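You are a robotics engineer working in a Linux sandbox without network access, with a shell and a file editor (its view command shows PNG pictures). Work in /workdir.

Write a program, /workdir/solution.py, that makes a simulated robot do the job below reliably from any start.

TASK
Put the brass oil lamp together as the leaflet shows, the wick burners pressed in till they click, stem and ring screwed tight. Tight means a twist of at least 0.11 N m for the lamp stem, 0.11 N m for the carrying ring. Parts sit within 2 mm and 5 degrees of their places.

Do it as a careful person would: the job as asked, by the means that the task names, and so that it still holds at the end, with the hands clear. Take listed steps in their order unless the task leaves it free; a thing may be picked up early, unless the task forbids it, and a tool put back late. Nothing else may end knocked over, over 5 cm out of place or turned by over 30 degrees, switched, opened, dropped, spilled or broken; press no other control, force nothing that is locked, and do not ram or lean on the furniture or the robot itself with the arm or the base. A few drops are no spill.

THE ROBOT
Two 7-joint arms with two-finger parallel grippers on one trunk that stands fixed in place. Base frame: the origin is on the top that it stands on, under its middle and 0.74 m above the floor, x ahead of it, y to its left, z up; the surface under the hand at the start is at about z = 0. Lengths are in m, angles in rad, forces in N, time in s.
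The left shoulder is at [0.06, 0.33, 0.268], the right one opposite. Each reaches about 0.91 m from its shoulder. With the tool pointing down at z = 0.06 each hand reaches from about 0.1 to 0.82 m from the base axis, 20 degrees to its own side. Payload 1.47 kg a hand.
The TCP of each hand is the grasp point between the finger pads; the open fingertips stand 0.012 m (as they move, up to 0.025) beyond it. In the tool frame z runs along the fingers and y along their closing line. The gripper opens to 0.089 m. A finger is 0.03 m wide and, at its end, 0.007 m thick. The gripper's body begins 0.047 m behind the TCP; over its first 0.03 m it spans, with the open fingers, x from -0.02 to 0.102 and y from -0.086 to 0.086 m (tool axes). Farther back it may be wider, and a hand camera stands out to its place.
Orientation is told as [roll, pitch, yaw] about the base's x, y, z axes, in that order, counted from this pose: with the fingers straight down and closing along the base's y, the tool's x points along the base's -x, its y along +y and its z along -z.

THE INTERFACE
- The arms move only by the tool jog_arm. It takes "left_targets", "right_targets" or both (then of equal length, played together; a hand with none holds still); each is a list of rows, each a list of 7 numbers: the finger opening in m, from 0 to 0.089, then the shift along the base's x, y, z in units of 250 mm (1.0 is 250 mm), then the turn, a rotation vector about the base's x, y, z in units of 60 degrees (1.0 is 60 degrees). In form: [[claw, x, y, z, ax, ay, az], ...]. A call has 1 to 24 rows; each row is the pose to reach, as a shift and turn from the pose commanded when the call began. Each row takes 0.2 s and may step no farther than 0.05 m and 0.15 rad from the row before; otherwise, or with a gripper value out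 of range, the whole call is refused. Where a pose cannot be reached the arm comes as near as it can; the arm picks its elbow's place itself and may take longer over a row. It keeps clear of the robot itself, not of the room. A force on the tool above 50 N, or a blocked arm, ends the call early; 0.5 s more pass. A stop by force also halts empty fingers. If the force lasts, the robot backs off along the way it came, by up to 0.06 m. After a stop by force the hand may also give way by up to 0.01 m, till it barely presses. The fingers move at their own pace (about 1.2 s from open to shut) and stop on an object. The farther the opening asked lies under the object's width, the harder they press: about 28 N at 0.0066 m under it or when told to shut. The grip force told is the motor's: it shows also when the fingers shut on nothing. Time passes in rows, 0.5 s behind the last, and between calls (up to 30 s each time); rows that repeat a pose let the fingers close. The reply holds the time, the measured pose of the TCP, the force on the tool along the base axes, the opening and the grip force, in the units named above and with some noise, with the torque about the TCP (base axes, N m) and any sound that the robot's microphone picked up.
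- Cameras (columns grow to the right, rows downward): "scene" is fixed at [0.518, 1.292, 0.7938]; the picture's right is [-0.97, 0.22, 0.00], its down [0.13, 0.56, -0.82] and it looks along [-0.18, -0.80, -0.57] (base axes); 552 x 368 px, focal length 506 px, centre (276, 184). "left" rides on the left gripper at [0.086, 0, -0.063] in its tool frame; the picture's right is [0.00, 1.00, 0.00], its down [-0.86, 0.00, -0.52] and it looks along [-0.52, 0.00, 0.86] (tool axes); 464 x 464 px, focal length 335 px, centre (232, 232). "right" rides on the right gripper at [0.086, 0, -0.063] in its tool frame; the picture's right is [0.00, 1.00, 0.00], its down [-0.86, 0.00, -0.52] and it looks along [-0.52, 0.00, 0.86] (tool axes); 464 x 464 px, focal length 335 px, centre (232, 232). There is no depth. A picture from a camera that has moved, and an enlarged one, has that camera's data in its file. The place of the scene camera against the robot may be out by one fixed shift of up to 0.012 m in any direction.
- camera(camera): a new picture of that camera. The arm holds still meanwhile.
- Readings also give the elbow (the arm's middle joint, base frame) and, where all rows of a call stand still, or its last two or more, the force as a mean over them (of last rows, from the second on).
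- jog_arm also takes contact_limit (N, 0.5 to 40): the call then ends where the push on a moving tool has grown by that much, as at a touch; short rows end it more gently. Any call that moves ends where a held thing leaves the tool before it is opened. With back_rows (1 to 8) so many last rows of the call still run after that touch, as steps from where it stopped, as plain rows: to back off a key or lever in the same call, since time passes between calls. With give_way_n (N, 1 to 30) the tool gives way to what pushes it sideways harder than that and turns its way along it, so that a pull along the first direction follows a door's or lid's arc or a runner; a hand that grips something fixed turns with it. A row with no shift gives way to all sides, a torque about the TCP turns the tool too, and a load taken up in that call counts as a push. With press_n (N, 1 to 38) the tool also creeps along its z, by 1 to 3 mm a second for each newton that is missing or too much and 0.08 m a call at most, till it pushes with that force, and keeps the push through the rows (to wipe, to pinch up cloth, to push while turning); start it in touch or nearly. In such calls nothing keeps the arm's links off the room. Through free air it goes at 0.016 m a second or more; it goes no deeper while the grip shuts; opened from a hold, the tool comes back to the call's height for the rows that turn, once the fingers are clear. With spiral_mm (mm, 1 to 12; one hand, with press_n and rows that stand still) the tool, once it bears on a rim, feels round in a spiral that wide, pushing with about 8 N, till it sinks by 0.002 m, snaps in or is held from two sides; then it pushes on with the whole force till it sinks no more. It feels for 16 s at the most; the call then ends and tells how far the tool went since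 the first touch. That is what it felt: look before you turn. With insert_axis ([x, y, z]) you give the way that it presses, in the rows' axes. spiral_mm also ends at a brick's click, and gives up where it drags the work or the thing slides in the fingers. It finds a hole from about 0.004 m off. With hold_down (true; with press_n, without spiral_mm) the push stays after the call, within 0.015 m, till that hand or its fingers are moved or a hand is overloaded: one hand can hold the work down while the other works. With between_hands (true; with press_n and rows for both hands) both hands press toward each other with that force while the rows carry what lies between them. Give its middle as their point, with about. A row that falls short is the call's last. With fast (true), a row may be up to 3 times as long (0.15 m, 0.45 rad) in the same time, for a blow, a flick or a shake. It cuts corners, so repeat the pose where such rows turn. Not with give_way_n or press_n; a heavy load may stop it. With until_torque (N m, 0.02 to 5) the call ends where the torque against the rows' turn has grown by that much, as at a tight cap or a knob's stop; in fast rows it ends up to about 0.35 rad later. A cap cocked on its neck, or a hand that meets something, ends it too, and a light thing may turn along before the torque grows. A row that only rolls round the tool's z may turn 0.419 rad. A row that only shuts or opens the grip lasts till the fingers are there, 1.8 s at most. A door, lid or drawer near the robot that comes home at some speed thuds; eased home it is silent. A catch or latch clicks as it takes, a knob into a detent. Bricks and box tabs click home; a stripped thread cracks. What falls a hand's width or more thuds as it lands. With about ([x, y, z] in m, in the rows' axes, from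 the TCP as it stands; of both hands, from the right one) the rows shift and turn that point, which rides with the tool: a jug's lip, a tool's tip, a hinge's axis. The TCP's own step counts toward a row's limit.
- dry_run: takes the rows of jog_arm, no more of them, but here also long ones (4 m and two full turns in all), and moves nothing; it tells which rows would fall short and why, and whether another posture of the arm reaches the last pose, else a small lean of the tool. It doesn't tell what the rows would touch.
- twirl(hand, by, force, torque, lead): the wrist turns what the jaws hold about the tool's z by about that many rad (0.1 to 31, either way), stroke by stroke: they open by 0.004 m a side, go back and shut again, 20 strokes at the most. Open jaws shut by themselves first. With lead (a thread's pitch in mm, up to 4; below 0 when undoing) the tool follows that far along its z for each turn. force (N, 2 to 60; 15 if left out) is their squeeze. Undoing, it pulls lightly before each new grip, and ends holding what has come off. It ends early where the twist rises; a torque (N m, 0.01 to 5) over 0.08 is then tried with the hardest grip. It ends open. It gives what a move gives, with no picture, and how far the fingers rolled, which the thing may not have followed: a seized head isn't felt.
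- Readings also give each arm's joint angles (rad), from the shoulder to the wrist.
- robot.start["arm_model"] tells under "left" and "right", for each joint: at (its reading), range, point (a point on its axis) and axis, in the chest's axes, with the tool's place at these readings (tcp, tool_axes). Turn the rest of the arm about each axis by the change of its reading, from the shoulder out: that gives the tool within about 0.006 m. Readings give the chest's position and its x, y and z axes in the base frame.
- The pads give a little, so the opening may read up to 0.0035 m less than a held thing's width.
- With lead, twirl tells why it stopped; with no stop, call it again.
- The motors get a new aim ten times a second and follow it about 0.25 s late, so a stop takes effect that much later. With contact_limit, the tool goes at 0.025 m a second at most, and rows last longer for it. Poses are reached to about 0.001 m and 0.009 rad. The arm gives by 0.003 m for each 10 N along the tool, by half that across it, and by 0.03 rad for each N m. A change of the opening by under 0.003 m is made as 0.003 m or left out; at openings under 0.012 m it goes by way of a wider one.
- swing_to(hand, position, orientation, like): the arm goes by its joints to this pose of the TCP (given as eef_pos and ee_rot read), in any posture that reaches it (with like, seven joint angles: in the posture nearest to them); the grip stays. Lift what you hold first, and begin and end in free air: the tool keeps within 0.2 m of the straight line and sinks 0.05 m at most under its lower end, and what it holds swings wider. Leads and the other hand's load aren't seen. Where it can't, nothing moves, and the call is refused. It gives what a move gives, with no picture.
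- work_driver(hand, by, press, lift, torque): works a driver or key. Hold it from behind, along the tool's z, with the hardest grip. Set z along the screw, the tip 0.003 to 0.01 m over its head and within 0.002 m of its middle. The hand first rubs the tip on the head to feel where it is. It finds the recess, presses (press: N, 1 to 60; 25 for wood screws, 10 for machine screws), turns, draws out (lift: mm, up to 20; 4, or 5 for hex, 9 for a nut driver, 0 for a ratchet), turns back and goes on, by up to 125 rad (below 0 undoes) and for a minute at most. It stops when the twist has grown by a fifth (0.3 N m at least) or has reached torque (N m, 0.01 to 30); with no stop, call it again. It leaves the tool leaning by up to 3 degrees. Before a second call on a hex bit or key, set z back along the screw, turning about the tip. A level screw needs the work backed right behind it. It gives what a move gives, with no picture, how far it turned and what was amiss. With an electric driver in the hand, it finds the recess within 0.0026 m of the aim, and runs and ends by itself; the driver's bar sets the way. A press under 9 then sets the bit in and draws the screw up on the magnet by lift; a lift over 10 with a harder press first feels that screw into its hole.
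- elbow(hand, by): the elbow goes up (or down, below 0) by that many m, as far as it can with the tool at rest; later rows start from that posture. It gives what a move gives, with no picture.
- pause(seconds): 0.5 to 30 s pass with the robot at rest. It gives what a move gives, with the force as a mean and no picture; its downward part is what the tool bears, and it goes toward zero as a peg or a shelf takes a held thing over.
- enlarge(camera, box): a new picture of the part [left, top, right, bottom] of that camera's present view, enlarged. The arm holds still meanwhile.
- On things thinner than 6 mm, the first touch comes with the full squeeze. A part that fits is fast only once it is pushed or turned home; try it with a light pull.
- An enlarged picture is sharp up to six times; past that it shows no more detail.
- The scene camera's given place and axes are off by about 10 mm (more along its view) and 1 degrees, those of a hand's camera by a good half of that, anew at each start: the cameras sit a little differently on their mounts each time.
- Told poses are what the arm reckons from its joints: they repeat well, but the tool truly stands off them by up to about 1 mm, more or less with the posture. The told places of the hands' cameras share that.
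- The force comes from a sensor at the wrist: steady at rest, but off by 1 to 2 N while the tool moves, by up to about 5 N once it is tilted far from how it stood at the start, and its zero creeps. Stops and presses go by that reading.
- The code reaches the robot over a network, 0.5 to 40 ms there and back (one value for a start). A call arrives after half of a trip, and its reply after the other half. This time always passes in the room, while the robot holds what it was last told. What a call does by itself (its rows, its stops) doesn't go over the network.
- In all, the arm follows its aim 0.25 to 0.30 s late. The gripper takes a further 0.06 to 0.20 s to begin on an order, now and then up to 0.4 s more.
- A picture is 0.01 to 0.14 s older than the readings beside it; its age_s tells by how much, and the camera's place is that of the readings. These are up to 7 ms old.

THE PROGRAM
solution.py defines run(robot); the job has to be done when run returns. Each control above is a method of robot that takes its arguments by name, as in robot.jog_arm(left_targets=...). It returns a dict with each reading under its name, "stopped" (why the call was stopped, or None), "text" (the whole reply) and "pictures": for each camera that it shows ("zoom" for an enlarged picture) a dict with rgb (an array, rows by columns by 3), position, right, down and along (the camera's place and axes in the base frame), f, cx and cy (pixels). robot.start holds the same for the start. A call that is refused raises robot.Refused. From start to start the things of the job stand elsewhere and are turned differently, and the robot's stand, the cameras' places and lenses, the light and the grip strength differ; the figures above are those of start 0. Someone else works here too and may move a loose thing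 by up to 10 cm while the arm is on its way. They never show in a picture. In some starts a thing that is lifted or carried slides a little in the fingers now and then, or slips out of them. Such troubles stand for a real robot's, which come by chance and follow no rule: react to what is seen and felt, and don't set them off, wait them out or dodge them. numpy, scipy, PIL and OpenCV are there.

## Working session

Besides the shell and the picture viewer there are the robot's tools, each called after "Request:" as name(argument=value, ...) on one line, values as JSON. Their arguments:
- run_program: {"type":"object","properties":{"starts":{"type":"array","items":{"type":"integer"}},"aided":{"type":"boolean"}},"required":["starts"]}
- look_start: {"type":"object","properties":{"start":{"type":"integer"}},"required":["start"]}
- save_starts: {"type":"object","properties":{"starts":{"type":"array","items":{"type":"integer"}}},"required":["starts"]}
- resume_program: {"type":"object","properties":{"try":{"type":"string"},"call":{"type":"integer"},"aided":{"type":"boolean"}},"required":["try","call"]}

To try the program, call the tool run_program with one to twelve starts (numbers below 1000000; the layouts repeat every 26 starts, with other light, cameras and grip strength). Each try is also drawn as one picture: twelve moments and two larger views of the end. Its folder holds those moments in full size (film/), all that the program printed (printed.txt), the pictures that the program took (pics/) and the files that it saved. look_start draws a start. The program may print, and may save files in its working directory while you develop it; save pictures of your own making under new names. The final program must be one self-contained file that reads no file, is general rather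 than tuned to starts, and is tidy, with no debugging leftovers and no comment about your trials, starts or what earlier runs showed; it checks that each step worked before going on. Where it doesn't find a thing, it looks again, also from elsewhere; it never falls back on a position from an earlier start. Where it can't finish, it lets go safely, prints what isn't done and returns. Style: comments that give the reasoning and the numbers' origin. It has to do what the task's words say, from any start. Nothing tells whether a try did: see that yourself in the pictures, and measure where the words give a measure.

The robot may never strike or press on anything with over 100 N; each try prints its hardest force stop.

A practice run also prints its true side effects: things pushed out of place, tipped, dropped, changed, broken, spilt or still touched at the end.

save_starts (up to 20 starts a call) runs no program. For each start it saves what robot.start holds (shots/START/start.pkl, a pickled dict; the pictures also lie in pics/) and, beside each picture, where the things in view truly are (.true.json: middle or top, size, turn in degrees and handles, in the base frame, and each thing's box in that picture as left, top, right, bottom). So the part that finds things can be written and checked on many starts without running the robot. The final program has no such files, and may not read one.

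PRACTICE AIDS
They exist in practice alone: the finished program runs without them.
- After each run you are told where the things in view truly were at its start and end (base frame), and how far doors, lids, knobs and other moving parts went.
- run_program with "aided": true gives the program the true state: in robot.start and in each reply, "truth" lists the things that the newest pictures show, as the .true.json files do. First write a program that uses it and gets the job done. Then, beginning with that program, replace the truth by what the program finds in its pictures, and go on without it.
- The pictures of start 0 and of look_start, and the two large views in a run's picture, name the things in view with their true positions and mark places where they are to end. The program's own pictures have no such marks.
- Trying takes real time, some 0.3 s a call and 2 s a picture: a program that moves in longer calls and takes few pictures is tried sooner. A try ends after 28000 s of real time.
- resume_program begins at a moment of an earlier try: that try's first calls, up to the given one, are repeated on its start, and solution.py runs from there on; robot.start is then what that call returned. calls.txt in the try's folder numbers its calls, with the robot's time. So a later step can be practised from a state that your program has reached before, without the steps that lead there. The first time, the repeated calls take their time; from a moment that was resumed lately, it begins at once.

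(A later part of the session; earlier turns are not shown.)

View /tmp/m1054.png

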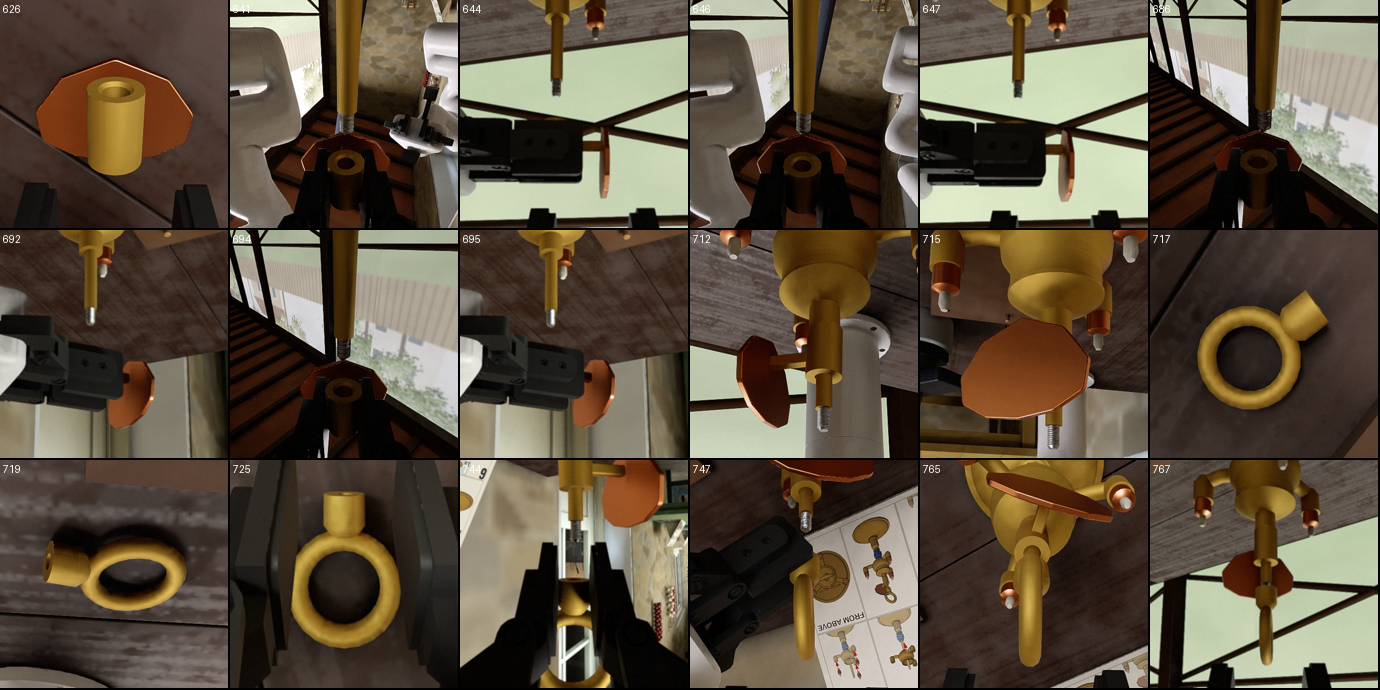

